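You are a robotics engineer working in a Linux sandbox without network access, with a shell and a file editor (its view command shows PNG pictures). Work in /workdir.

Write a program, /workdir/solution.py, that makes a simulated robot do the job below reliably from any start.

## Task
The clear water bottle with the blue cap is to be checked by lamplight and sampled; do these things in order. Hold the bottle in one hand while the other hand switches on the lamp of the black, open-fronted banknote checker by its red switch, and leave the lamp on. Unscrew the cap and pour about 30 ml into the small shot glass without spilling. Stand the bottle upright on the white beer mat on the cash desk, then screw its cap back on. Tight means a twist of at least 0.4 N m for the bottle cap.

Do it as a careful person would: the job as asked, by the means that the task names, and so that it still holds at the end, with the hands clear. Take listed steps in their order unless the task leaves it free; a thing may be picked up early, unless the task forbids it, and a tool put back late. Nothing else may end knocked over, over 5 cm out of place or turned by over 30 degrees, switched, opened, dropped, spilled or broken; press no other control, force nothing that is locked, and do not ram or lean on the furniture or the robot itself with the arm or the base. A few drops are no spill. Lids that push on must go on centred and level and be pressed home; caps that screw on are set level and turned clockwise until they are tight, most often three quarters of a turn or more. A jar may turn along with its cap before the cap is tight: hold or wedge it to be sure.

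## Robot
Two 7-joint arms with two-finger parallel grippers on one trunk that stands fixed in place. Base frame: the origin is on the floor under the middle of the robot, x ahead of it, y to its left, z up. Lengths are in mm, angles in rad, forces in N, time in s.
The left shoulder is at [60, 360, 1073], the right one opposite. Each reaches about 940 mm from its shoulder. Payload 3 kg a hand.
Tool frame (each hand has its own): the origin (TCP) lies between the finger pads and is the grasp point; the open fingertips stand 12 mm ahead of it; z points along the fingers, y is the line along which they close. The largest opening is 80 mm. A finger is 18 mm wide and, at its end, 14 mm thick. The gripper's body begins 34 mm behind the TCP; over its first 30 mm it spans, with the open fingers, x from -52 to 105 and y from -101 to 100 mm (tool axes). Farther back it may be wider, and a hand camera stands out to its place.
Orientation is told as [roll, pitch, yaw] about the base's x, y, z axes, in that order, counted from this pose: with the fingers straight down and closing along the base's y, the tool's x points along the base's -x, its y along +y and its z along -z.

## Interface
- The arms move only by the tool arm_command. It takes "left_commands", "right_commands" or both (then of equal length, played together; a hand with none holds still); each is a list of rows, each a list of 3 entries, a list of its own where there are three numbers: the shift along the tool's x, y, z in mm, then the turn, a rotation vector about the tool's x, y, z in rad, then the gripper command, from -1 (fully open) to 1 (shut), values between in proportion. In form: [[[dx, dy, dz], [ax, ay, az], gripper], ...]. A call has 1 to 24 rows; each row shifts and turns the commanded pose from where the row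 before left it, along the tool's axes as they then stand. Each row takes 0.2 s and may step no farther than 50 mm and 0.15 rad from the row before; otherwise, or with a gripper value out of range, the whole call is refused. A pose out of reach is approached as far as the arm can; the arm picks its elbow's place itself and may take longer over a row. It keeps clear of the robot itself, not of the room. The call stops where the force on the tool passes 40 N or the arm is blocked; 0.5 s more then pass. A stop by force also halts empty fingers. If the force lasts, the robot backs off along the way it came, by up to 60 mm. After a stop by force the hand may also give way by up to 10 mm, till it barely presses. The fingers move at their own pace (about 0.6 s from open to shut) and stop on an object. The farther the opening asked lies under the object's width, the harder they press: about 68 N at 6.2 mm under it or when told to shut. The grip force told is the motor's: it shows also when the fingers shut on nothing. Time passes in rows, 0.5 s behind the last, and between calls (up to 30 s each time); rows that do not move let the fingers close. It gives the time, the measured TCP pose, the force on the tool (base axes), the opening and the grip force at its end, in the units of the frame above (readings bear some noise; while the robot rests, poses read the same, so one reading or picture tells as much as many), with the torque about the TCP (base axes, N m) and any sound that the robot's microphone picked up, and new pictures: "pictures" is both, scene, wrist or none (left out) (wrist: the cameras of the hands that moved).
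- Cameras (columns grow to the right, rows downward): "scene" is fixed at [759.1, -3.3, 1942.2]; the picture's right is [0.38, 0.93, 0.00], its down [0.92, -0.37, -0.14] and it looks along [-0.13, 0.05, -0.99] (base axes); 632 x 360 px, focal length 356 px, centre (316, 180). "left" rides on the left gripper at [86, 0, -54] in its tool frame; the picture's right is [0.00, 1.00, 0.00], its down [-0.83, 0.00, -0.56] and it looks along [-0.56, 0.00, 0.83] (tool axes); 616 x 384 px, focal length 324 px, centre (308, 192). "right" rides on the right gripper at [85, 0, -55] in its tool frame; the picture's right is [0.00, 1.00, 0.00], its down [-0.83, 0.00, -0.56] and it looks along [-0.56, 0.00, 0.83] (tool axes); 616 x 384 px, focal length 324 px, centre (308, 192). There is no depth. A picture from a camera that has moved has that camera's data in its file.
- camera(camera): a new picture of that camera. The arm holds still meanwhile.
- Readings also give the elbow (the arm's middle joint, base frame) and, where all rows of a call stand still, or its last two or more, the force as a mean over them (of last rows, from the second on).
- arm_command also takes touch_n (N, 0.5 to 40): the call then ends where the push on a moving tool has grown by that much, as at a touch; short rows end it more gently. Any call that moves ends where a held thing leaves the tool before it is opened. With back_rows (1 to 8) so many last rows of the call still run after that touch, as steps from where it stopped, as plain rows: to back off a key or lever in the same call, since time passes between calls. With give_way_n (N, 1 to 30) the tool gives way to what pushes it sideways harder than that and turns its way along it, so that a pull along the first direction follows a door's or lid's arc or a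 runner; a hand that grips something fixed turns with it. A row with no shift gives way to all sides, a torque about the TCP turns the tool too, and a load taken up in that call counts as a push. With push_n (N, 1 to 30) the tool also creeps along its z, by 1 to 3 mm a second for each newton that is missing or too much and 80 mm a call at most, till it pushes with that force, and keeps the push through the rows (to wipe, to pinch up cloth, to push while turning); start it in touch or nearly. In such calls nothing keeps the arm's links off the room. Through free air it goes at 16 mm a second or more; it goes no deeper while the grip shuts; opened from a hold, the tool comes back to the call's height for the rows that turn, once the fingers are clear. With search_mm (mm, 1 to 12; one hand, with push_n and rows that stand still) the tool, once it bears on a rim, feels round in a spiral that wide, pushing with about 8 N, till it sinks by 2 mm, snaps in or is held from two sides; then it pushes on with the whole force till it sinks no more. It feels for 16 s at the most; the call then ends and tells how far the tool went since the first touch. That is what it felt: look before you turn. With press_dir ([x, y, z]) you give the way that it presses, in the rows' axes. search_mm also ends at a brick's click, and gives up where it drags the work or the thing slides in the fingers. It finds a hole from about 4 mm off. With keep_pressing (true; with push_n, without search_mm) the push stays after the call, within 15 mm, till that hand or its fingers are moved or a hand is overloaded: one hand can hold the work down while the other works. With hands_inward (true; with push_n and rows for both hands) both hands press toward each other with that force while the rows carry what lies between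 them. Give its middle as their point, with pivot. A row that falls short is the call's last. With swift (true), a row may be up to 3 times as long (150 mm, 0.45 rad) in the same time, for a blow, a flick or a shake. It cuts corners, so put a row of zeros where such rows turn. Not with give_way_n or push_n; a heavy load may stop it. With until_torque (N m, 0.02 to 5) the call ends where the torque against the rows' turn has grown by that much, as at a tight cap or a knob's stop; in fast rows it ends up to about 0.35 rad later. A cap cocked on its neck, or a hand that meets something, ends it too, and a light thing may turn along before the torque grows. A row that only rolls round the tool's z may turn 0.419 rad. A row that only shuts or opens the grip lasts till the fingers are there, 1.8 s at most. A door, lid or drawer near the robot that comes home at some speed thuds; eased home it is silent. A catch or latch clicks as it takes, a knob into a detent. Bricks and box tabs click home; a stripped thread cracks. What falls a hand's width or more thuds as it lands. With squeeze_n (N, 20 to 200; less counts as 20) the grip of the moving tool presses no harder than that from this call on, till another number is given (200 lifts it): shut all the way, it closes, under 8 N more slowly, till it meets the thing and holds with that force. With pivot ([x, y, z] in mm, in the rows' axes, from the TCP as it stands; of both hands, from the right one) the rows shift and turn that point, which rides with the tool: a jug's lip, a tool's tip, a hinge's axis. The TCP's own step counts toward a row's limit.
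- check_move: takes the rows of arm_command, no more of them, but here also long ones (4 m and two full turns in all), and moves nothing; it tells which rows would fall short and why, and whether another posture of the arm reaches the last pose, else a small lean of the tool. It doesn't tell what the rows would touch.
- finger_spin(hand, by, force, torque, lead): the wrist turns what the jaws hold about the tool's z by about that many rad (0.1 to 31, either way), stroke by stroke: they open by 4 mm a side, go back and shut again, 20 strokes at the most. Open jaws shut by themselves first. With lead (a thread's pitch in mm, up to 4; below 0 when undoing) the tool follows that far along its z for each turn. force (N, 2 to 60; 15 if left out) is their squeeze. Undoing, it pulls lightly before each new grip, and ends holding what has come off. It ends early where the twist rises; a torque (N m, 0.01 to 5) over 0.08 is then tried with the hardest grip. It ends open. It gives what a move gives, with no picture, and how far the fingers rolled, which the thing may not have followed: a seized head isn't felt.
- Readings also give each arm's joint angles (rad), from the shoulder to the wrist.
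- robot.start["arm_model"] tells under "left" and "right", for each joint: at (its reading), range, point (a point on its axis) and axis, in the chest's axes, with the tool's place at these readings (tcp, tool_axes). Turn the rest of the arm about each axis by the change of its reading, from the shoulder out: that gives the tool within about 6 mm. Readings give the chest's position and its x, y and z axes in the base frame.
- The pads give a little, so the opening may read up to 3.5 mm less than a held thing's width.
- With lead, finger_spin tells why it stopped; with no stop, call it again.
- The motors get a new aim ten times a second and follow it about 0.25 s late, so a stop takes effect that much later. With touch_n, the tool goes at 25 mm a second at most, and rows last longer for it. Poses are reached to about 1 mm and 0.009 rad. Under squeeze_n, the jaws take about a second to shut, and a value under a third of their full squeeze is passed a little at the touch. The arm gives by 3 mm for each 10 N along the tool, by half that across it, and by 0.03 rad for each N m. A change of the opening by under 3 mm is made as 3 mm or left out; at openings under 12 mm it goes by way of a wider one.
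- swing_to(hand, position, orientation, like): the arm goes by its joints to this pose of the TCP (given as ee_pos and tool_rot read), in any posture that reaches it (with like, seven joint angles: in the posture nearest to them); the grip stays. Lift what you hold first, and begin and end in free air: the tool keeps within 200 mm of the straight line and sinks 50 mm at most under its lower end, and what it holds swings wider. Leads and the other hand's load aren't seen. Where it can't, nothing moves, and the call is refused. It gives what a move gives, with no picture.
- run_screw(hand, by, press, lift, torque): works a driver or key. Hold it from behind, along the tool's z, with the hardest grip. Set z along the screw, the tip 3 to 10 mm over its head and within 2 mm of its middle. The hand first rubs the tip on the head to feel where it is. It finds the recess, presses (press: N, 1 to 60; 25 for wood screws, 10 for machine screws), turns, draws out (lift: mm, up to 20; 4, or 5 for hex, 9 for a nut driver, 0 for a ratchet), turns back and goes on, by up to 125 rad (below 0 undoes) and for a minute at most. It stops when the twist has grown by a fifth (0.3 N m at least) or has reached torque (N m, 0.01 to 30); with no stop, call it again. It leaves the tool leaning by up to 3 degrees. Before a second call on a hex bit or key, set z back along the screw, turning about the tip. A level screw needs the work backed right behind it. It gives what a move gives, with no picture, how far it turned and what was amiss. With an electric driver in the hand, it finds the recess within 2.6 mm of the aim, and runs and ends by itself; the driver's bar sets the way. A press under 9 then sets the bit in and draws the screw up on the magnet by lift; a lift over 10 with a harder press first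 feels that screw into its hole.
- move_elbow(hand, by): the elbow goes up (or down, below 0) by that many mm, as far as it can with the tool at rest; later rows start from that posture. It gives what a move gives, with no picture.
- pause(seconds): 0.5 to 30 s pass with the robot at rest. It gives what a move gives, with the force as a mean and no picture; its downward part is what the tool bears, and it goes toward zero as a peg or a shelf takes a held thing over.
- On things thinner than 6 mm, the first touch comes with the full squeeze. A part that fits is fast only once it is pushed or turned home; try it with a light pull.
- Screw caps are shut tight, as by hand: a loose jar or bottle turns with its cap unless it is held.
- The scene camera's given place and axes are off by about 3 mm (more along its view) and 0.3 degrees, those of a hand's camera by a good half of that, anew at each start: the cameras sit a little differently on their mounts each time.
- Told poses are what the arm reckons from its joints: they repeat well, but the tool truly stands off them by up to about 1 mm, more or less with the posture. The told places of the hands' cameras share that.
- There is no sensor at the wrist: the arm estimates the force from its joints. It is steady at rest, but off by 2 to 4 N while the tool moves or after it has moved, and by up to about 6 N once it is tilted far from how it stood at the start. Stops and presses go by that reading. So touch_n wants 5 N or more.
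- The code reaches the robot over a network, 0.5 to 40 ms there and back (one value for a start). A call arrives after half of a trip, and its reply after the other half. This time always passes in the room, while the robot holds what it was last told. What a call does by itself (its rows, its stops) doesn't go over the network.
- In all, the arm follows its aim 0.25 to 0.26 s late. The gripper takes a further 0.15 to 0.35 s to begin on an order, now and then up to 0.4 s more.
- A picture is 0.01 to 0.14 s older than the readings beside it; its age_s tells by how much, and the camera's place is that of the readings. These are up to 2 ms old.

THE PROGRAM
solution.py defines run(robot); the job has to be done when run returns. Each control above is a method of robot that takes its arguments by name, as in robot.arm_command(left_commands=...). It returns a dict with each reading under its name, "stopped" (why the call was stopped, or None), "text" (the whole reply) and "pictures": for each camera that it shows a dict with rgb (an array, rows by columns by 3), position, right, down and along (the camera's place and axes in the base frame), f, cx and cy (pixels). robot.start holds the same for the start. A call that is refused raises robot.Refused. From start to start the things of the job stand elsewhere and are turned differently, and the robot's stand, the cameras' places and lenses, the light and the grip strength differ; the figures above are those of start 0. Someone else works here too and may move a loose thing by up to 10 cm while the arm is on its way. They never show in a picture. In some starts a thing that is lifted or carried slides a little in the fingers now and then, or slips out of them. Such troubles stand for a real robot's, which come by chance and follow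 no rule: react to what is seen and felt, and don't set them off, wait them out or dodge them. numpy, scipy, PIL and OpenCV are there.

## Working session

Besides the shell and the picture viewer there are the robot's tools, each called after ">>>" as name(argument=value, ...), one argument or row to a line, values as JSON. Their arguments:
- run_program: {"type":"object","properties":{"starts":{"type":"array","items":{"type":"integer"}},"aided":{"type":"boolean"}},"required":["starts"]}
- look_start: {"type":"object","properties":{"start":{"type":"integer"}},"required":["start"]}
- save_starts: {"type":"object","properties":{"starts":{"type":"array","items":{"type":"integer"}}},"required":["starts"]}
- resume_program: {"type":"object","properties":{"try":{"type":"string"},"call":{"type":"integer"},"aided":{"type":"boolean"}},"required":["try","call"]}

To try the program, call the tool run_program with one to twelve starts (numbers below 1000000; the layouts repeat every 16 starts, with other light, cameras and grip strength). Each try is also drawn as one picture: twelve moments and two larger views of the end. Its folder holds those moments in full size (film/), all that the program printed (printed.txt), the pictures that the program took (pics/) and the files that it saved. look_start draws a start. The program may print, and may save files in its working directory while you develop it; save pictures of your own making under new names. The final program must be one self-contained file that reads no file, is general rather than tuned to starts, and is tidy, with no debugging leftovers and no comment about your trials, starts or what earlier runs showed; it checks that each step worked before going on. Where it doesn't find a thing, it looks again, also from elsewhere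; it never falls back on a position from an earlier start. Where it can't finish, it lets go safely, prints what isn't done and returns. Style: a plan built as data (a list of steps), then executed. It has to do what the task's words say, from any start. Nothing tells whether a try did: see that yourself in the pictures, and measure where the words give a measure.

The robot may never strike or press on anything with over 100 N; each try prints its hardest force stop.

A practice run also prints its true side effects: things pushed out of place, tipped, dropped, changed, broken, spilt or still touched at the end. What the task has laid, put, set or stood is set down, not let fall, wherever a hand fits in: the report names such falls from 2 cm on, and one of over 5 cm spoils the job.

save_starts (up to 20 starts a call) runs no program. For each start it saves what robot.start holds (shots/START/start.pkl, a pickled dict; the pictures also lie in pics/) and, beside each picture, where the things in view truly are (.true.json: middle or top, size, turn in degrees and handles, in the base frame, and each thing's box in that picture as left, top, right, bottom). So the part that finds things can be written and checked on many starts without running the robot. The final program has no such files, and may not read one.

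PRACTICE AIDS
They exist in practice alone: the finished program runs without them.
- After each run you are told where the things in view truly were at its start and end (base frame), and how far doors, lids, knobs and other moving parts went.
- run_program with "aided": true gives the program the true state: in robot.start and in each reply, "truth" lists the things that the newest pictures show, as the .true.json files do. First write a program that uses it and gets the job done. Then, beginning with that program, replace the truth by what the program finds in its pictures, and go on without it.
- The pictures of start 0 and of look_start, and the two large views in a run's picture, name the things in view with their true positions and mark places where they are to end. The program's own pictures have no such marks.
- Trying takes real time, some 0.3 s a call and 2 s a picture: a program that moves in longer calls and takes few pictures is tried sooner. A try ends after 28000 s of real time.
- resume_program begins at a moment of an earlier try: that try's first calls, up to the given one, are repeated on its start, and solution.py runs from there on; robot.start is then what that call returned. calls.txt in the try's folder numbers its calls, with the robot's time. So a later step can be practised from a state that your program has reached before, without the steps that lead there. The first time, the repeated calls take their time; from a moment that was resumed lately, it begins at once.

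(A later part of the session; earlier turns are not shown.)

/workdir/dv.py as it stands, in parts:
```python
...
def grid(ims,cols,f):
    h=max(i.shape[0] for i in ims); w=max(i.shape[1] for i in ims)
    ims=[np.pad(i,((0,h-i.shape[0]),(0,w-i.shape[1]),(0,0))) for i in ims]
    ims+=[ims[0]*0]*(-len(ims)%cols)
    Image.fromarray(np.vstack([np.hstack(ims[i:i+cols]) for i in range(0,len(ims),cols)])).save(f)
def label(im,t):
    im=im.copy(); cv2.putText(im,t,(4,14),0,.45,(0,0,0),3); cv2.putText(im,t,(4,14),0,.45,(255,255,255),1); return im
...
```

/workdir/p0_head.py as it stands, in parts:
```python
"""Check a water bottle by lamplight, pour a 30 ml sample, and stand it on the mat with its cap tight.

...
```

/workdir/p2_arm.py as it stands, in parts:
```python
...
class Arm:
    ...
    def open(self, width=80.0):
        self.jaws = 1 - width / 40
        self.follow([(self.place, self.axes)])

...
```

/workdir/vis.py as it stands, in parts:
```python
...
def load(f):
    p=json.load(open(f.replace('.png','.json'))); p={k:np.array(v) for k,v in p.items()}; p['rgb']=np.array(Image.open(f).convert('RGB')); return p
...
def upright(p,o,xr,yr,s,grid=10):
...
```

```bash
cd /workdir && for s in 2 11 13; do echo == $s; grep -A1 "screw_on:67[3-9]\|screw_on:68[0-3]\|unscrew:5[78][0-9]" runs/011_start$s/log.txt | grep -v "^--" | grep -v " look " | sed -e 's/arm_c r//' -e 's/stopped in row/ROW/' -e 's/the commanded pose.*//' -e 's/ w [0-9.]* / w /' -e 's/q \[.* \([-0-9.]*\)\]/q7 \1/' | cut -c1-210 | awk '/^   true/{printf "   | %s\n",$0; next}{printf "%s",$0}' | sed -e 's/in hand[^]]*\]//g' | cut -c1-260; done
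```

```text
== 2
44 t39.9 unscrew:570 swing r [ 480.1 -200.2 1279.6] F [ 0.3 -1.3 -2.1] Tz 0.12 w 0.3 q7 -0.1    |    true bottle [ 756   48 1042] tilt 0 yaw 81.0  le cap [ 756   47 1155] tilt 0 yaw 81.0 
46 t41.0 unscrew:571/carry:519 arm_c l [ 699.2   53.3 1042. ] F [-2.9 -5.7 -3. ] Tz 0.57 w 0.3 q7 0.7    |    true bottle [ 701   49 1043] tilt 0 yaw 81.0  le cap [ 700   49 1156] tilt 0 yaw 81.0 
48 t42.6 unscrew:571/carry:519 arm_c l [ 599.6   41.9 1042.2] F [-1.6 -3.9 -2.1] Tz 0.25 w 0.3 q7 0.7    |    true bottle [ 600   37 1043] tilt 0 yaw 66.0  le cap [ 599   36 1156] tilt 0 yaw 66.0 
50 t43.9 unscrew:572  [ 480.6 -200.1 1279.8] F [ 0.4 -1.4 -2.5] Tz 0.1 w 55.5 q7 -0.1    |    true bottle [ 600   37 1042] tilt 0 yaw 66.0  le cap [ 600   37 1156] tilt 0 yaw 66.0 
52 t46.4 unscrew:574  [ 598.1   39.3 1220.3] F [ 0.8 -1.   1.5] Tz 0.05 w 55.5 q7 0.1    |    true bottle [ 600   37 1043] tilt 0 yaw 66.0 
54 t47.9 unscrew:575/sight_from_above:560  [ 598.7   39.  1220.8] F [ 1.8 -1.5 -2. ] Tz -0.01 w 55.5 q7 -1.4    |    true bottle [ 600   37 1043] tilt 0 yaw 66.0  le cap [ 600   37 1156] tilt 0 yaw 66.0 
   |    true bottle [ 600   37 1043] tilt 0 yaw 66.0  le cap [ 600   37 1156] tilt 0 yaw 66.0 
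57 t50.7 unscrew:575/sight_from_above:560  [ 598.5   39.  1220.7] F [ 1.5 -0.9 -0.4] Tz -0.06 w 55.5 q7 1.7    |    true bottle [ 600   37 1042] tilt 0 yaw 66.0  le cap [ 600   37 1156] tilt 0 yaw 66.0 
   |    true bottle [ 600   37 1042] tilt 0 yaw 66.0  le cap [ 600   37 1156] tilt 0 yaw 66.0 
60 t51.6 unscrew:577  [ 600.2   35.3 1188.4] F [ 0.5 -0.9 -0.5] Tz -0.07 w 55.5 q7 1.7    |    true bottle [ 600   37 1043] tilt 0 yaw 66.0  le cap [ 600   37 1156] tilt 0 yaw 66.0 
62 t53.2 unscrew:578  [ 600.6   36.  1164.1] F [ 1.  -1.1  0.1] Tz -0.05 w 55.5 q7 1.7    |    true bottle [ 600   37 1043] tilt 0 yaw 66.0  le cap [ 600   37 1156] tilt 0 yaw 66.0 
64 t54.9 unscrew:579  [ 600.9   36.  1164. ] F [ 0.4 -0.7 -0.1] Tz -0.07 w 31.2 q7 1.7    |    true bottle [ 601   37 1042] tilt 0 yaw 66.0  le cap [ 600   37 1156] tilt 0 yaw 66.0 
66 t58.4 unscrew:582  [ 600.7   36.5 1165.6] F [ 2.   2.1 -1.7] Tz -0.04 w 31.2 q7 -1.4    |    true bottle [ 601   36 1042] tilt 0 yaw 66.0  le cap [ 601   36 1158] tilt 0 yaw -113.0 
68 t65.9 unscrew:584 finge r [ 599.5   35.8 1171.3] F [ 1.6 -0.5 -0.7] Tz -0.04 w 31.5 q7 -3.3 ['fingers rolled: -1.92', 'strokes: 2', 'stopped: it has come off its thread and is still held']   |    true bottle [ 600   37 1042] tilt 0 yaw 66.0  le cap [ 600   
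70 t67.1 unscrew:587  [ 599.6   35.8 1171.2] F [ 1.5 -0.5 -0.6] Tz -0.03 w 31.5 q7 -3.3    |    true bottle [ 600   37 1042] tilt 0 yaw 66.0  le cap [ 600   37 1163] tilt 0 yaw -3.0 
72 t68.6 unscrew:588  [ 600.    36.3 1188.4] F [ 0.5 -0.7 -0.9] Tz 0.02 w 31.5 q7 -3.3    |    true bottle [ 600   37 1042] tilt 0 yaw 66.0  le cap [ 600   37 1180] tilt 0 yaw -3.0 
141 t132.3 screw_on:673  [ 611.2   61.2 1145.5] F [ 1.9 -0.1  0.6] Tz 0.06 w 31.5 q7 -11.3', 'ROW 5 (right hand): it sank and bears again, or is held from two sides;    |    true bottle [ 612   62 1021] tilt 0 yaw 66.0  le cap [ 612   62 1137] tilt 0 yaw -4.0 
143 t137.8 screw_on:674  [ 611.6   61.  1142.6] F [ 2.3 -0.4 -2.5] Tz -0.3 w 31.5 q7 1.2 ['ROW 24 (right hand): the torque grew by the amount asked;    |    true bottle [ 612   62 1021] tilt 0 yaw 66.0  le cap [ 611   61 1135] tilt 0 yaw 99.0 
145 t138.7 screw_on:676  [ 611.8   61.1 1142.5] F [ 1.4 -1.7 -1.6] Tz 0.03 w 44.4 q7 1.1    |    true bottle [ 612   61 1021] tilt 0 yaw 65.0  le cap [ 611   62 1135] tilt 0 yaw 98.0 
147 t140.4 screw_on:677  [ 611.7   60.9 1142.9] F [ 0.6 -0.9  0.2] Tz -0.03 w 44.4 q7 -0.5    |    true bottle [ 612   62 1021] tilt 0 yaw 65.0  le cap [ 611   62 1135] tilt 0 yaw 98.0 
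149 t142.3 screw_on:678  [ 611.6   61.  1142.3] F [-0.6 -0.5 -0.5] Tz 0.02 w 31.5 q7 -0.5    |    true bottle [ 612   61 1021] tilt 0 yaw 65.0  le cap [ 612   61 1135] tilt 0 yaw 98.0 
   |    true bottle [ 612   61 1021] tilt 0 yaw 65.0  le cap [ 612   61 1135] tilt 0 yaw 98.0 
152 t143.6 screw_on:680  [ 610.9   60.7 1142.4] F [ 1.  -0.5 -0.1] Tz -0.18 w 31.5 q7 -0.3 ['ROW 3 (right hand): the torque grew by the amount asked;    |    true bottle [ 612   61 1021] tilt 0 yaw 65.0  le cap [ 611   61 1134] tilt 0 yaw 87.0 
   |    true bottle [ 612   61 1021] tilt 0 yaw 65.0  le cap [ 611   61 1134] tilt 0 yaw 87.0 
155 t144.6 screw_on:676  [ 611.1   60.6 1142.4] F [ 0.4 -1.   0.1] Tz 0.02 w 44.4 q7 -0.3    |    true bottle [ 612   61 1021] tilt 0 yaw 64.0  le cap [ 612   61 1134] tilt 0 yaw 87.0 
157 t145.3 screw_on:677  [ 610.9   60.8 1142.6] F [ 1.   0.3 -1.6] Tz 0.09 w 44.4 q7 -0.5    |    true bottle [ 612   61 1021] tilt 0 yaw 64.0  le cap [ 612   61 1134] tilt 0 yaw 87.0 
159 t146.9 screw_on:678  [ 611.1   60.6 1142.6] F [ 1.3  0.3 -1.3] Tz 0.06 w 31.5 q7 -0.5    |    true bottle [ 612   61 1021] tilt 0 yaw 64.0  le cap [ 611   61 1134] tilt 0 yaw 87.0 
   |    true bottle [ 612   61 1021] tilt 0 yaw 64.0  le cap [ 611   61 1134] tilt 0 yaw 87.0 
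162 t148.6 screw_on:680  [ 610.8   60.7 1142.6] F [ 1.8  0.6 -0.6] Tz 0.07 w 31.2 q7 -0.3 ['ROW 4 (right hand): the torque grew by the amount asked;    |    true bottle [ 611   61 1021] tilt 0 yaw 63.0  le cap [ 611   61 1134] tilt 0 yaw 82.0 
   |    true bottle [ 611   61 1021] tilt 0 yaw 63.0  le cap [ 611   61 1134] tilt 0 yaw 82.0 
165 t149.7 screw_on:676  [ 611.    60.7 1142.5] F [ 1.1  0.2 -0.6] Tz 0.05 w 44.4 q7 -0.3    |    true bottle [ 611   61 1021] tilt 0 yaw 63.0  le cap [ 611   61 1134] tilt 0 yaw 82.0 
167 t150.4 screw_on:677  [ 610.8   61.  1142.6] F [ 2.3 -1.  -0.7] Tz 0.06 w 44.4 q7 -0.5    |    true bottle [ 611   61 1021] tilt 0 yaw 63.0  le cap [ 611   61 1134] tilt 0 yaw 82.0 
169 t152.1 screw_on:678  [ 611.    60.8 1142.6] F [ 2.  -1.  -0.6] Tz 0.07 w 31.5 q7 -0.5    |    true bottle [ 611   61 1021] tilt 0 yaw 63.0  le cap [ 611   61 1134] tilt 0 yaw 82.0 
   |    true bottle [ 611   61 1021] tilt 0 yaw 63.0  le cap [ 611   61 1134] tilt 0 yaw 82.0 
172 t153.1 screw_on:680  [ 610.5   61.1 1142.5] F [ 2.4 -1.7  0. ] Tz -0.44 w 31.5 q7 -0.5 ['ROW 3 (right hand): the torque grew by the amount asked;    |    true bottle [ 610   61 1021] tilt 0 yaw 62.0  le cap [ 610   61 1134] tilt 0 yaw 83.0 
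   |    true bottle [ 610   61 1021] tilt 0 yaw 62.0  le cap [ 610   61 1134] tilt 0 yaw 83.0 
175 t154.2 screw_on:682  [ 610.6   60.9 1142.5] F [ 1.1 -2.3 -0.6] Tz 0.04 w 56.4 q7 -0.5    |    true bottle [ 610   61 1021] tilt 0 yaw 61.0  le cap [ 610   61 1134] tilt 0 yaw 82.0 
177 t155.5 screw_on:683  [ 613.2   60.6 1179.4] F [ 1.1 -1.  -0.6] Tz -0.1 w 56.4 q7 -0.5    |    true bottle [ 610   61 1021] tilt 0 yaw 61.0  le cap [ 610   61 1134] tilt 0 yaw 82.0 
== 11
44 t41.0 unscrew:570 swing r [ 480.1 -200.1 1279.9] F [ 0.3 -0.7 -0.1] Tz -0.06 w 0.0 q7 -0.1    |    true bottle [ 750   49 1043] tilt 0 yaw 148.0  le cap [ 750   49 1157] tilt 0 yaw 148.0 
46 t42.2 unscrew:571/carry:519 arm_c l [ 699.6   51.2 1041.5] F [ 0.3  0.7 -7.3] Tz 0.07 w 0.0 q7 0.6    |    true bottle [ 701   48 1042] tilt 0 yaw 148.0  le cap [ 700   48 1156] tilt 0 yaw 148.0 
48 t43.8 unscrew:571/carry:519 arm_c l [ 598.5   62.9 1042.8] F [ 0.7 -0.7 -7.1] Tz -0.09 w 0.0 q7 0.7    |    true bottle [ 599   60 1044] tilt 0 yaw 132.0  le cap [ 599   59 1157] tilt 0 yaw 132.0 
50 t45.5 unscrew:572  [ 480.2 -200.1 1279.8] F [ 0.2 -0.7 -0.6] Tz -0.06 w 56.2 q7 -0.1    |    true bottle [ 599   59 1043] tilt 0 yaw 133.0  le cap [ 599   59 1157] tilt 0 yaw 133.0 
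52 t48.3 unscrew:574  [ 599.    59.9 1221.2] F [ 0.7 -1.8 -1.6] Tz 0.02 w 56.2 q7 0.2    |    true bottle [ 599   60 1043] tilt 0 yaw 133.0  le cap [ 600   59 1157] tilt 0 yaw 133.0 
54 t49.9 unscrew:575/sight_from_above:560  [ 599.9   59.1 1221.3] F [ 0.  -0.1 -0.8] Tz -0.05 w 56.2 q7 -1.4    |    true bottle [ 599   60 1043] tilt 0 yaw 133.0  le cap [ 600   59 1157] tilt 0 yaw 133.0 
   |    true bottle [ 599   60 1043] tilt 0 yaw 133.0  le cap [ 600   59 1157] tilt 0 yaw 133.0 
57 t52.7 unscrew:575/sight_from_above:560  [ 599.    58.6 1220.4] F [ 0.2 -0.6 -0.3] Tz 0.11 w 56.2 q7 1.7    |    true bottle [ 599   60 1043] tilt 0 yaw 133.0  le cap [ 599   59 1157] tilt 0 yaw 133.0 
   |    true bottle [ 599   60 1043] tilt 0 yaw 133.0  le cap [ 599   59 1157] tilt 0 yaw 133.0 
60 t53.7 unscrew:577  [ 599.6   57.9 1186.8] F [ 0.2 -0.6  0.5] Tz -0.02 w 56.2 q7 1.7    |    true bottle [ 599   60 1043] tilt 0 yaw 133.0  le cap [ 599   59 1157] tilt 0 yaw 133.0 
62 t54.7 unscrew:577  [ 599.8   57.2 1184.8] F [ 0.5 -0.6 -0.3] Tz 0.11 w 56.2 q7 1.7    |    true bottle [ 599   60 1043] tilt 0 yaw 133.0  le cap [ 600   59 1157] tilt 0 yaw 133.0 
64 t56.0 unscrew:578  [ 599.6   58.  1161. ] F [ 0.  -0.4 -0.5] Tz -0.05 w 56.2 q7 1.7    |    true bottle [ 599   60 1043] tilt 0 yaw 133.0  le cap [ 600   59 1157] tilt 0 yaw 133.0 
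66 t57.6 unscrew:579  [ 599.8   58.  1161.2] F [ 1.2  0.3 -0.4] Tz -0.05 w 31.8 q7 1.7    |    true bottle [ 599   60 1043] tilt 0 yaw 133.0  le cap [ 599   59 1157] tilt 0 yaw 133.0 
68 t61.2 unscrew:582  [ 599.2   58.2 1162.7] F [0.6 2.7 0.5] Tz 0.01 w 31.5 q7 -1.4    |    true bottle [ 599   59 1043] tilt 0 yaw 133.0  le cap [ 599   58 1159] tilt 0 yaw -59.0 
70 t68.7 unscrew:584 finge r [ 599.9   58.1 1168.4] F [ 0.7 -0.4  0.2] Tz -0.02 w 31.5 q7 -3.3 ['fingers rolled: -1.92', 'strokes: 2', 'stopped: it has come off its thread and is still held']   |    true bottle [ 599   60 1043] tilt 0 yaw 133.0  le cap [ 600  
72 t69.9 unscrew:587  [ 599.9   58.2 1169.2] F [ 1.  -0.7  0.2] Tz 0.0 w 31.5 q7 -3.3    |    true bottle [ 599   60 1043] tilt 0 yaw 133.0  le cap [ 600   59 1165] tilt 0 yaw 51.0 
74 t71.3 unscrew:588  [ 599.7   57.8 1183.9] F [ 1.3 -0.8  0.1] Tz -0.03 w 31.5 q7 -3.3    |    true bottle [ 599   60 1043] tilt 0 yaw 133.0  le cap [ 600   59 1180] tilt 0 yaw 51.0 
139 t148.5 screw_on:673  [ 565.8  155.6 1144.2] F [ 2.8 -1.8  7.7] Tz -0.04 w 31.5 q7 0.6']   |    true bottle [ 567  160 1021] tilt 2 yaw 133.0  le cap [ 566  156 1138] tilt 2 yaw 63.0 
141 t156.0 screw_on:674  [ 566.6  156.9 1141.2] F [ 1.  -0.2 -0.8] Tz -0.28 w 31.5 q7  ['ROW 23 (right hand): the torque grew by the amount asked;    |    true bottle [ 567  159 1021] tilt 1 yaw 133.0  le cap [ 566  157 1135] tilt 1 yaw 168.0 
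143 t157.2 screw_on:676  [ 566.6  156.9 1141.2] F [-0.7 -1.  -0.7] Tz 0.07 w 44.5 q7     |    true bottle [ 567  159 1021] tilt 1 yaw 133.0  le cap [ 566  159 1135] tilt 1 yaw 168.0 
145 t158.7 screw_on:677  [ 566.8  157.1 1140.9] F [ 0.4 -0.4 -1.2] Tz 0.08 w 44.5 q7 -0.5    |    true bottle [ 567  159 1021] tilt 1 yaw 133.0  le cap [ 566  159 1135] tilt 1 yaw 168.0 
147 t160.4 screw_on:678  [ 566.5  157.1 1141.6] F [-0.9 -1.  -1. ] Tz 0.13 w 31.5 q7 -0.5    |    true bottle [ 568  160 1021] tilt 1 yaw 133.0  le cap [ 566  159 1135] tilt 1 yaw 168.0 
   |    true bottle [ 568  160 1021] tilt 1 yaw 133.0  le cap [ 566  159 1135] tilt 1 yaw 168.0 
150 t163.7 screw_on:680  [ 566.5  157.2 1140.9] F [ 0.6 -0.1  1.6] Tz -0.36 w 31.0 q7 0.1 ['ROW 8 (right hand): the torque grew by the amount asked;    |    true bottle [ 567  159 1021] tilt 1 yaw 132.0  le cap [ 566  157 1135] tilt 1 yaw 150.0 
   |    true bottle [ 567  159 1021] tilt 1 yaw 132.0  le cap [ 566  157 1135] tilt 1 yaw 150.0 
153 t164.9 screw_on:676  [ 566.7  157.1 1141. ] F [-0.4 -0.6  0.5] Tz -0.03 w 44.0 q7     |    true bottle [ 567  159 1021] tilt 1 yaw 131.0  le cap [ 566  158 1135] tilt 1 yaw 149.0 
155 t165.9 screw_on:677  [ 566.5  157.6 1141.4] F [0.5 0.7 0.9] Tz -0.05 w 44.0 q7 -0.5    |    true bottle [ 567  159 1021] tilt 1 yaw 131.0  le cap [ 566  158 1135] tilt 1 yaw 149.0 
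157 t167.6 screw_on:678  [ 566.4  157.3 1140.6] F [0.5 0.  0. ] Tz -0.12 w 31.5 q7 -0.5    |    true bottle [ 567  159 1021] tilt 1 yaw 131.0  le cap [ 566  158 1135] tilt 1 yaw 149.0 
   |    true bottle [ 567  159 1021] tilt 1 yaw 131.0  le cap [ 566  158 1135] tilt 1 yaw 149.0 
160 t168.6 screw_on:680  [ 566.1  157.3 1140.5] F [0.5 1.1 0.5] Tz -0.38 w 31.2 q7 -0.4 ['ROW 3 (right hand): the torque grew by the amount asked;    |    true bottle [ 566  159 1021] tilt 0 yaw 131.0  le cap [ 566  158 1134] tilt 0 yaw 150.0 
   |    true bottle [ 566  159 1021] tilt 0 yaw 131.0  le cap [ 566  158 1134] tilt 0 yaw 150.0 
163 t169.6 screw_on:676  [ 566.   157.6 1140.5] F [0.1 0.8 0.8] Tz -0.01 w 44.2 q7 -0.4    |    true bottle [ 566  159 1021] tilt 0 yaw 130.0  le cap [ 566  158 1134] tilt 0 yaw 149.0 
165 t170.4 screw_on:677  [ 565.9  157.7 1140.8] F [1.  0.3 1.4] Tz -0.08 w 44.2 q7 -0.5    |    true bottle [ 566  159 1021] tilt 1 yaw 130.0  le cap [ 566  158 1135] tilt 1 yaw 149.0 
167 t172.1 screw_on:678  [ 566.   157.8 1140.8] F [1.1 0.4 2.4] Tz -0.09 w 31.5 q7 -0.5    |    true bottle [ 566  159 1021] tilt 1 yaw 130.0  le cap [ 566  158 1135] tilt 1 yaw 149.0 
   |    true bottle [ 566  159 1021] tilt 1 yaw 130.0  le cap [ 566  158 1135] tilt 1 yaw 149.0 
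170 t173.2 screw_on:680  [ 565.7  157.6 1140.6] F [ 1.5 -0.3 -0.3] Tz -0.43 w 31.2 q7 -0.4 ['ROW 3 (right hand): the torque grew by the amount asked;    |    true bottle [ 566  159 1021] tilt 0 yaw 129.0  le cap [ 566  158 1134] tilt 0 yaw 148.0 
   |    true bottle [ 566  159 1021] tilt 0 yaw 129.0  le cap [ 566  158 1134] tilt 0 yaw 148.0 
173 t174.4 screw_on:682  [ 565.9  157.6 1140.6] F [ 1.1 -1.4 -0.3] Tz 0.04 w 56.2 q7 -0.4    |    true bottle [ 566  159 1021] tilt 0 yaw 128.0  le cap [ 565  159 1134] tilt 0 yaw 147.0 
175 t175.7 screw_on:683  [ 567.4  156.7 1177.4] F [ 0.7 -0.7 -0.6] Tz -0.05 w 56.2 q7 -0.4    |    true bottle [ 566  160 1021] tilt 0 yaw 128.0  le cap [ 565  159 1134] tilt 0 yaw 147.0 
== 13
44 t40.8 unscrew:570 swing r [ 480.3 -199.9 1279.9] F [-0.5  0.2 -0.4] Tz 0.07 w 0.0 q7 -0.1    |    true bottle [ 752  -48 1042] tilt 0 yaw 5.0  le cap [ 753  -47 1156] tilt 0 yaw 5.0 
46 t42.0 unscrew:571/carry:519 arm_c l [ 699.5  -44.  1042.3] F [ 3.2 -0.3 -5.9] Tz -0.19 w 0.0 q7 0.7    |    true bottle [ 702  -48 1043] tilt 0 yaw 5.0  le cap [ 702  -48 1156] tilt 0 yaw 5.0 
48 t43.8 unscrew:571/carry:519 arm_c l [ 599.3    3.3 1042.4] F [ 3.3  0.8 -5.2] Tz -0.11 w 0.0 q7 0.7    |    true bottle [ 600   -1 1043] tilt 1 yaw -10.0  le cap [ 601   -1 1156] tilt 1 yaw -10.0 
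50 t45.2 unscrew:572  [ 480.6 -199.8 1279.7] F [ 0.2  0.6 -0.1] Tz 0.15 w 56.2 q7 -0.1    |    true bottle [ 600   -1 1043] tilt 1 yaw -10.0  le cap [ 601   -1 1156] tilt 1 yaw -10.0 
52 t47.6 unscrew:574  [ 599.8    0.4 1222.1] F [-0.6  0.9 -0.5] Tz 0.02 w 56.2 q7 0.1    |    true bottle [ 600   -1 1042] tilt 1 yaw -10.0  le cap [ 602   -1 1156] tilt 1 yaw -10.0 
54 t49.2 unscrew:575/sight_from_above:560  [ 599.     0.1 1221.9] F [-0.1  1.  -0.5] Tz -0.05 w 56.2 q7 -1.4    |    true bottle [ 600   -1 1043] tilt 1 yaw -10.0 
   |    true bottle [ 600   -1 1043] tilt 1 yaw -10.0  le cap [ 601   -1 1156] tilt 1 yaw -10.0 
57 t52.0 unscrew:575/sight_from_above:560  [ 599.3    0.2 1221.9] F [-0.6  0.6 -0.8] Tz 0.08 w 56.2 q7 1.7    |    true bottle [ 600   -1 1042] tilt 1 yaw -10.0  le cap [ 601   -1 1156] tilt 1 yaw -10.0 
   |    true bottle [ 600   -1 1042] tilt 1 yaw -10.0  le cap [ 601   -1 1156] tilt 1 yaw -10.0 
60 t53.1 unscrew:577  [ 600.8   -1.5 1186. ] F [-1.2  0.   1. ] Tz 0.24 w 56.2 q7 1.7    |    true bottle [ 600   -1 1042] tilt 1 yaw -10.0  le cap [ 601   -1 1156] tilt 1 yaw -10.0 
62 t54.5 unscrew:578  [ 601.8   -1.9 1162.5] F [-0.1  0.1 -0.6] Tz 0.15 w 56.2 q7 1.7    |    true bottle [ 600   -1 1043] tilt 1 yaw -10.0  le cap [ 601   -1 1156] tilt 1 yaw -10.0 
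64 t56.2 unscrew:579  [ 602.1   -2.  1162.3] F [-1.3  0.1  0.9] Tz 0.07 w 31.3 q7 1.7    |    true bottle [ 600   -1 1043] tilt 1 yaw -10.0  le cap [ 602   -1 1156] tilt 1 yaw -10.0 
66 t59.8 unscrew:582  [ 601.3   -0.7 1161.3] F [-2.9  2.6 -3.4] Tz 0.01 w 31.3 q7 -1.4    |    true bottle [ 601   -2 1040] tilt 0 yaw -10.0  le cap [ 602   -2 1155] tilt 0 yaw 169.0 
68 t67.4 unscrew:584 finge r [ 600.4   -1.9 1167.8] F [ 0.   0.8 -1.7] Tz -0.15 w 31.7 q7 -3.3 ['fingers rolled: -1.92', 'strokes: 2', 'stopped: it has come off its thread and is still held']   |    true bottle [ 600   -1 1038] tilt 0 yaw -10.0  le cap [ 601  
70 t68.7 unscrew:587  [ 600.6   -1.5 1168.6] F [ 0.7  1.1 -1.2] Tz -0.16 w 31.3 q7 -3.3    |    true bottle [ 600   -1 1038] tilt 0 yaw -10.0  le cap [ 601   -1 1162] tilt 1 yaw -82.0 
72 t70.1 unscrew:588  [ 599.8   -1.7 1183.7] F [-0.2  0.4 -1. ] Tz -0.02 w 31.3 q7 -3.3    |    true bottle [ 600   -1 1038] tilt 0 yaw -10.0  le cap [ 601   -1 1177] tilt 0 yaw -82.0 
135 t144.2 screw_on:673  [ 669.5 -205.3 1143.5] F [0.2 5.4 5.3] Tz 0.04 w 31.3 q7 0.0']   |    true bottle [ 670 -205 1021] tilt 0 yaw -9.0  le cap [ 670 -205 1137] tilt 0 yaw -106.0 
137 t150.5 screw_on:674  [ 669.1 -206.1 1140.8] F [-0.1  1.4 -0.3] Tz -0.28 w 31.3 q7 1.1 ['ROW 23 (right hand): the torque grew by the amount asked;    |    true bottle [ 669 -206 1021] tilt 0 yaw -9.0  le cap [ 669 -206 1135] tilt 0 yaw 0.0 
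139 t151.7 screw_on:676  [ 669.1 -206.1 1140.9] F [-0.5  0.8 -0.1] Tz -0.06 w 44.3 q7 1.1    |    true bottle [ 669 -206 1021] tilt 0 yaw -10.0  le cap [ 669 -206 1135] tilt 0 yaw -1.0 
141 t153.5 screw_on:677  [ 669.2 -206.3 1141. ] F [-1.3  1.   0.5] Tz 0.06 w 44.3 q7 -0.5    |    true bottle [ 669 -206 1021] tilt 0 yaw -10.0  le cap [ 669 -206 1135] tilt 0 yaw -1.0 
143 t155.2 screw_on:678  [ 669.  -205.7 1140.8] F [-1.   0.7  0.7] Tz 0.19 w 31.3 q7 -0.5    |    true bottle [ 669 -206 1021] tilt 0 yaw -10.0  le cap [ 669 -206 1135] tilt 0 yaw -1.0 
   |    true bottle [ 669 -206 1021] tilt 0 yaw -10.0  le cap [ 669 -206 1135] tilt 0 yaw -1.0 
146 t157.7 screw_on:680  [ 668.9 -206.2 1140.6] F [ 0.5  2.1 -0.6] Tz -0.26 w 31.7 q7 -0.1 ['ROW 6 (right hand): the torque grew by the amount asked;    |    true bottle [ 669 -206 1021] tilt 0 yaw -11.0  le cap [ 669 -207 1134] tilt 0 yaw -17.0 
   |    true bottle [ 669 -206 1021] tilt 0 yaw -11.0  le cap [ 669 -206 1134] tilt 0 yaw -17.0 
149 t158.8 screw_on:676  [ 669.  -206.1 1140.6] F [ 0.2  1.1 -0.5] Tz 0.13 w 44.6 q7 -0.2    |    true bottle [ 669 -206 1021] tilt 0 yaw -12.0  le cap [ 669 -206 1134] tilt 0 yaw -18.0 
151 t159.8 screw_on:677  [ 669.1 -205.9 1140.6] F [0.  1.4 0. ] Tz -0.09 w 44.6 q7 -0.5    |    true bottle [ 669 -206 1021] tilt 0 yaw -12.0  le cap [ 669 -206 1134] tilt 0 yaw -18.0 
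153 t161.4 screw_on:678  [ 669.  -205.6 1140.5] F [-0.2  1.8  0.1] Tz -0.09 w 31.7 q7 -0.5    |    true bottle [ 669 -206 1021] tilt 0 yaw -12.0  le cap [ 669 -206 1134] tilt 0 yaw -18.0 
   |    true bottle [ 669 -206 1021] tilt 0 yaw -12.0  le cap [ 669 -206 1134] tilt 0 yaw -18.0 
156 t162.6 screw_on:680  [ 669.2 -205.4 1140.4] F [ 0.1  1.4 -0.7] Tz -0.17 w 31.3 q7 -0.4 ['ROW 3 (right hand): the torque grew by the amount asked;    |    true bottle [ 669 -206 1021] tilt 0 yaw -13.0  le cap [ 669 -206 1134] tilt 0 yaw -20.0 
   |    true bottle [ 669 -206 1021] tilt 0 yaw -13.0  le cap [ 669 -206 1134] tilt 0 yaw -20.0 
159 t163.8 screw_on:676  [ 669.2 -205.4 1140.4] F [-0.8  1.4 -1.4] Tz 0.08 w 44.3 q7 -0.4    |    true bottle [ 669 -205 1021] tilt 0 yaw -13.0  le cap [ 669 -206 1134] tilt 0 yaw -20.0 
161 t164.6 screw_on:677  [ 669.2 -205.4 1140.4] F [-0.2  0.9  0.1] Tz 0.15 w 44.3 q7 -0.5    |    true bottle [ 669 -205 1021] tilt 0 yaw -13.0  le cap [ 669 -206 1134] tilt 0 yaw -20.0 
163 t166.3 screw_on:678  [ 669.1 -205.2 1140.4] F [-0.8  0.8  0. ] Tz 0.16 w 31.7 q7 -0.5    |    true bottle [ 669 -206 1021] tilt 0 yaw -13.0  le cap [ 669 -206 1134] tilt 0 yaw -20.0 
   |    true bottle [ 669 -206 1021] tilt 0 yaw -13.0  le cap [ 669 -206 1134] tilt 0 yaw -20.0 
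166 t167.4 screw_on:680  [ 668.6 -204.8 1140.5] F [ 0.3  0.5 -0.6] Tz -0.21 w 31.7 q7 -0.4 ['ROW 3 (right hand): the torque grew by the amount asked;    |    true bottle [ 668 -205 1021] tilt 0 yaw -14.0  le cap [ 668 -205 1134] tilt 0 yaw -22.0 
   |    true bottle [ 668 -205 1021] tilt 0 yaw -14.0  le cap [ 668 -205 1134] tilt 0 yaw -22.0 
169 t168.6 screw_on:682  [ 668.6 -204.8 1140.4] F [-0.5  0.7 -0.3] Tz 0.16 w 56.5 q7 -0.5    |    true bottle [ 668 -205 1021] tilt 0 yaw -15.0  le cap [ 668 -205 1134] tilt 0 yaw -22.0 
171 t170.0 screw_on:683  [ 669.3 -204.5 1179.6] F [0.6 1.8 0. ] Tz 0.02 w 56.5 q7 -0.4    |    true bottle [ 668 -205 1021] tilt 0 yaw -15.0  le cap [ 668 -205 1134] tilt 0 yaw -22.0 
```

View /workdir/runs/011_start13/film.png

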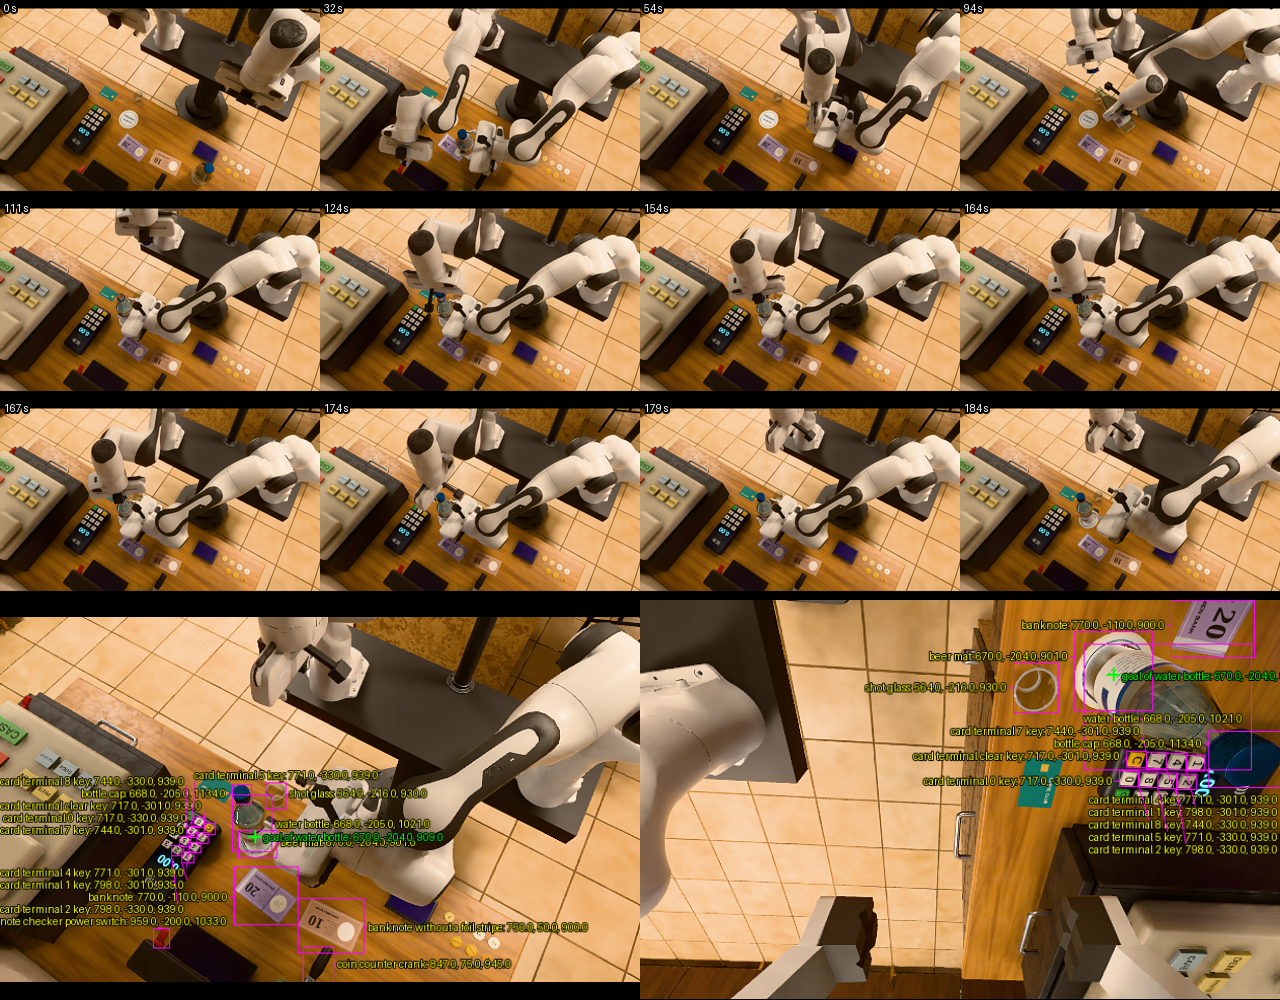

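```bash
cd /workdir
cat vis.py; ls runs/011_start7 | head -30; cat > tv7.py <<'E'
from dv import *
ims=[]
for s in (2,7,11,13):
    for f in sorted(glob.glob(f'runs/011_start{s}/*_right.pkl')):
        d=pickle.load(open(f,'rb'))
        if '_dry:816' in d['who']:
            b=np.array(d['truth']['water bottle']['centre']); b[2]-=119
            im=upright(d['pic'],b,(-45,45),(60,245),3)
            im=np.ascontiguousarray(np.clip(im*1.3,0,255).astype(np.uint8))
            for h in range(100,240,20): cv2.putText(im,str(h),(0,int((245-h)*3)),0,.35,(255,255,0),1); cv2.line(im,(25,int((245-h)*3)),(35,int((245-h)*3)),(255,255,0))
            ims.append(label(im,str(s)))
grid(ims,4,'v/fill.png')
E
python3 tv7.py
```

```text
import numpy as np, cv2, pickle, json
from PIL import Image
def proj(p,X):
    d=np.asarray(X,float)-p['position']; z=d@np.asarray(p['along'])
    return np.stack([p['cx']+p['f']*(d@np.asarray(p['right']))/z,p['cy']+p['f']*(d@np.asarray(p['down']))/z],-1)
def ray(p,u,v):
    d=np.asarray(p['along'])+np.asarray(p['right'])*(u-p['cx'])/p['f']+np.asarray(p['down'])*(v-p['cy'])/p['f']; return d/np.linalg.norm(d)
def load(f):
    p=json.load(open(f.replace('.png','.json'))); p={k:np.array(v) for k,v in p.items()}; p['rgb']=np.array(Image.open(f).convert('RGB')); return p
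def plane(p,o,ex,ey,xr,yr,s):
    xs=np.arange(xr[0],xr[1],1/s); ys=np.arange(yr[1],yr[0],-1/s)
    X=np.asarray(o,float)+xs[None,:,None]*ex+ys[:,None,None]*ey
    uv=(proj(p,X)-0.5).astype(np.float32)
    return cv2.remap(p['rgb'],uv[...,0],uv[...,1],cv2.INTER_CUBIC)
def upright(p,o,xr,yr,s,grid=10):
    d=np.asarray(o,float)-p['position']; d[2]=0; d/=np.linalg.norm(d)
    im=plane(p,o,np.array([d[1],-d[0],0]),np.array([0,0,1.]),xr,yr,s).copy()
    if grid:
        for z in range(int(np.ceil(yr[0]/grid))*grid,int(yr[1]),grid):
            y=int((yr[1]-z)*s); cv2.line(im,(0,y),(12,y),(0,255,255),1); cv2.putText(im,str(z),(14,y+4),0,.35,(0,255,255))
        for x in range(int(np.ceil(xr[0]/grid))*grid,int(xr[1]),grid):
            u=int((x-xr[0])*s); cv2.line(im,(u,0),(u,10 if x else 20),(0,255,255),1)
    return im
def save(f,*ims):
    h=max(i.shape[0] for i in ims)
    Image.fromarray(np.hstack([np.pad(i,((0,h-i.shape[0]),(0,0),(0,0))) for i in ims])).save(f)
007_left.pkl
010_left.pkl
013_left.pkl
028_right.pkl
041_right.pkl
056_right.pkl
059_right.pkl
076_right.pkl
085_right.pkl
092_right.pkl
097_right.pkl
100_right.pkl
107_right.pkl
130_right.pkl
133_right.pkl
134_right.pkl
calls.txt
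film
film.png
log.txt
pics
printed.txt
solution.py
```

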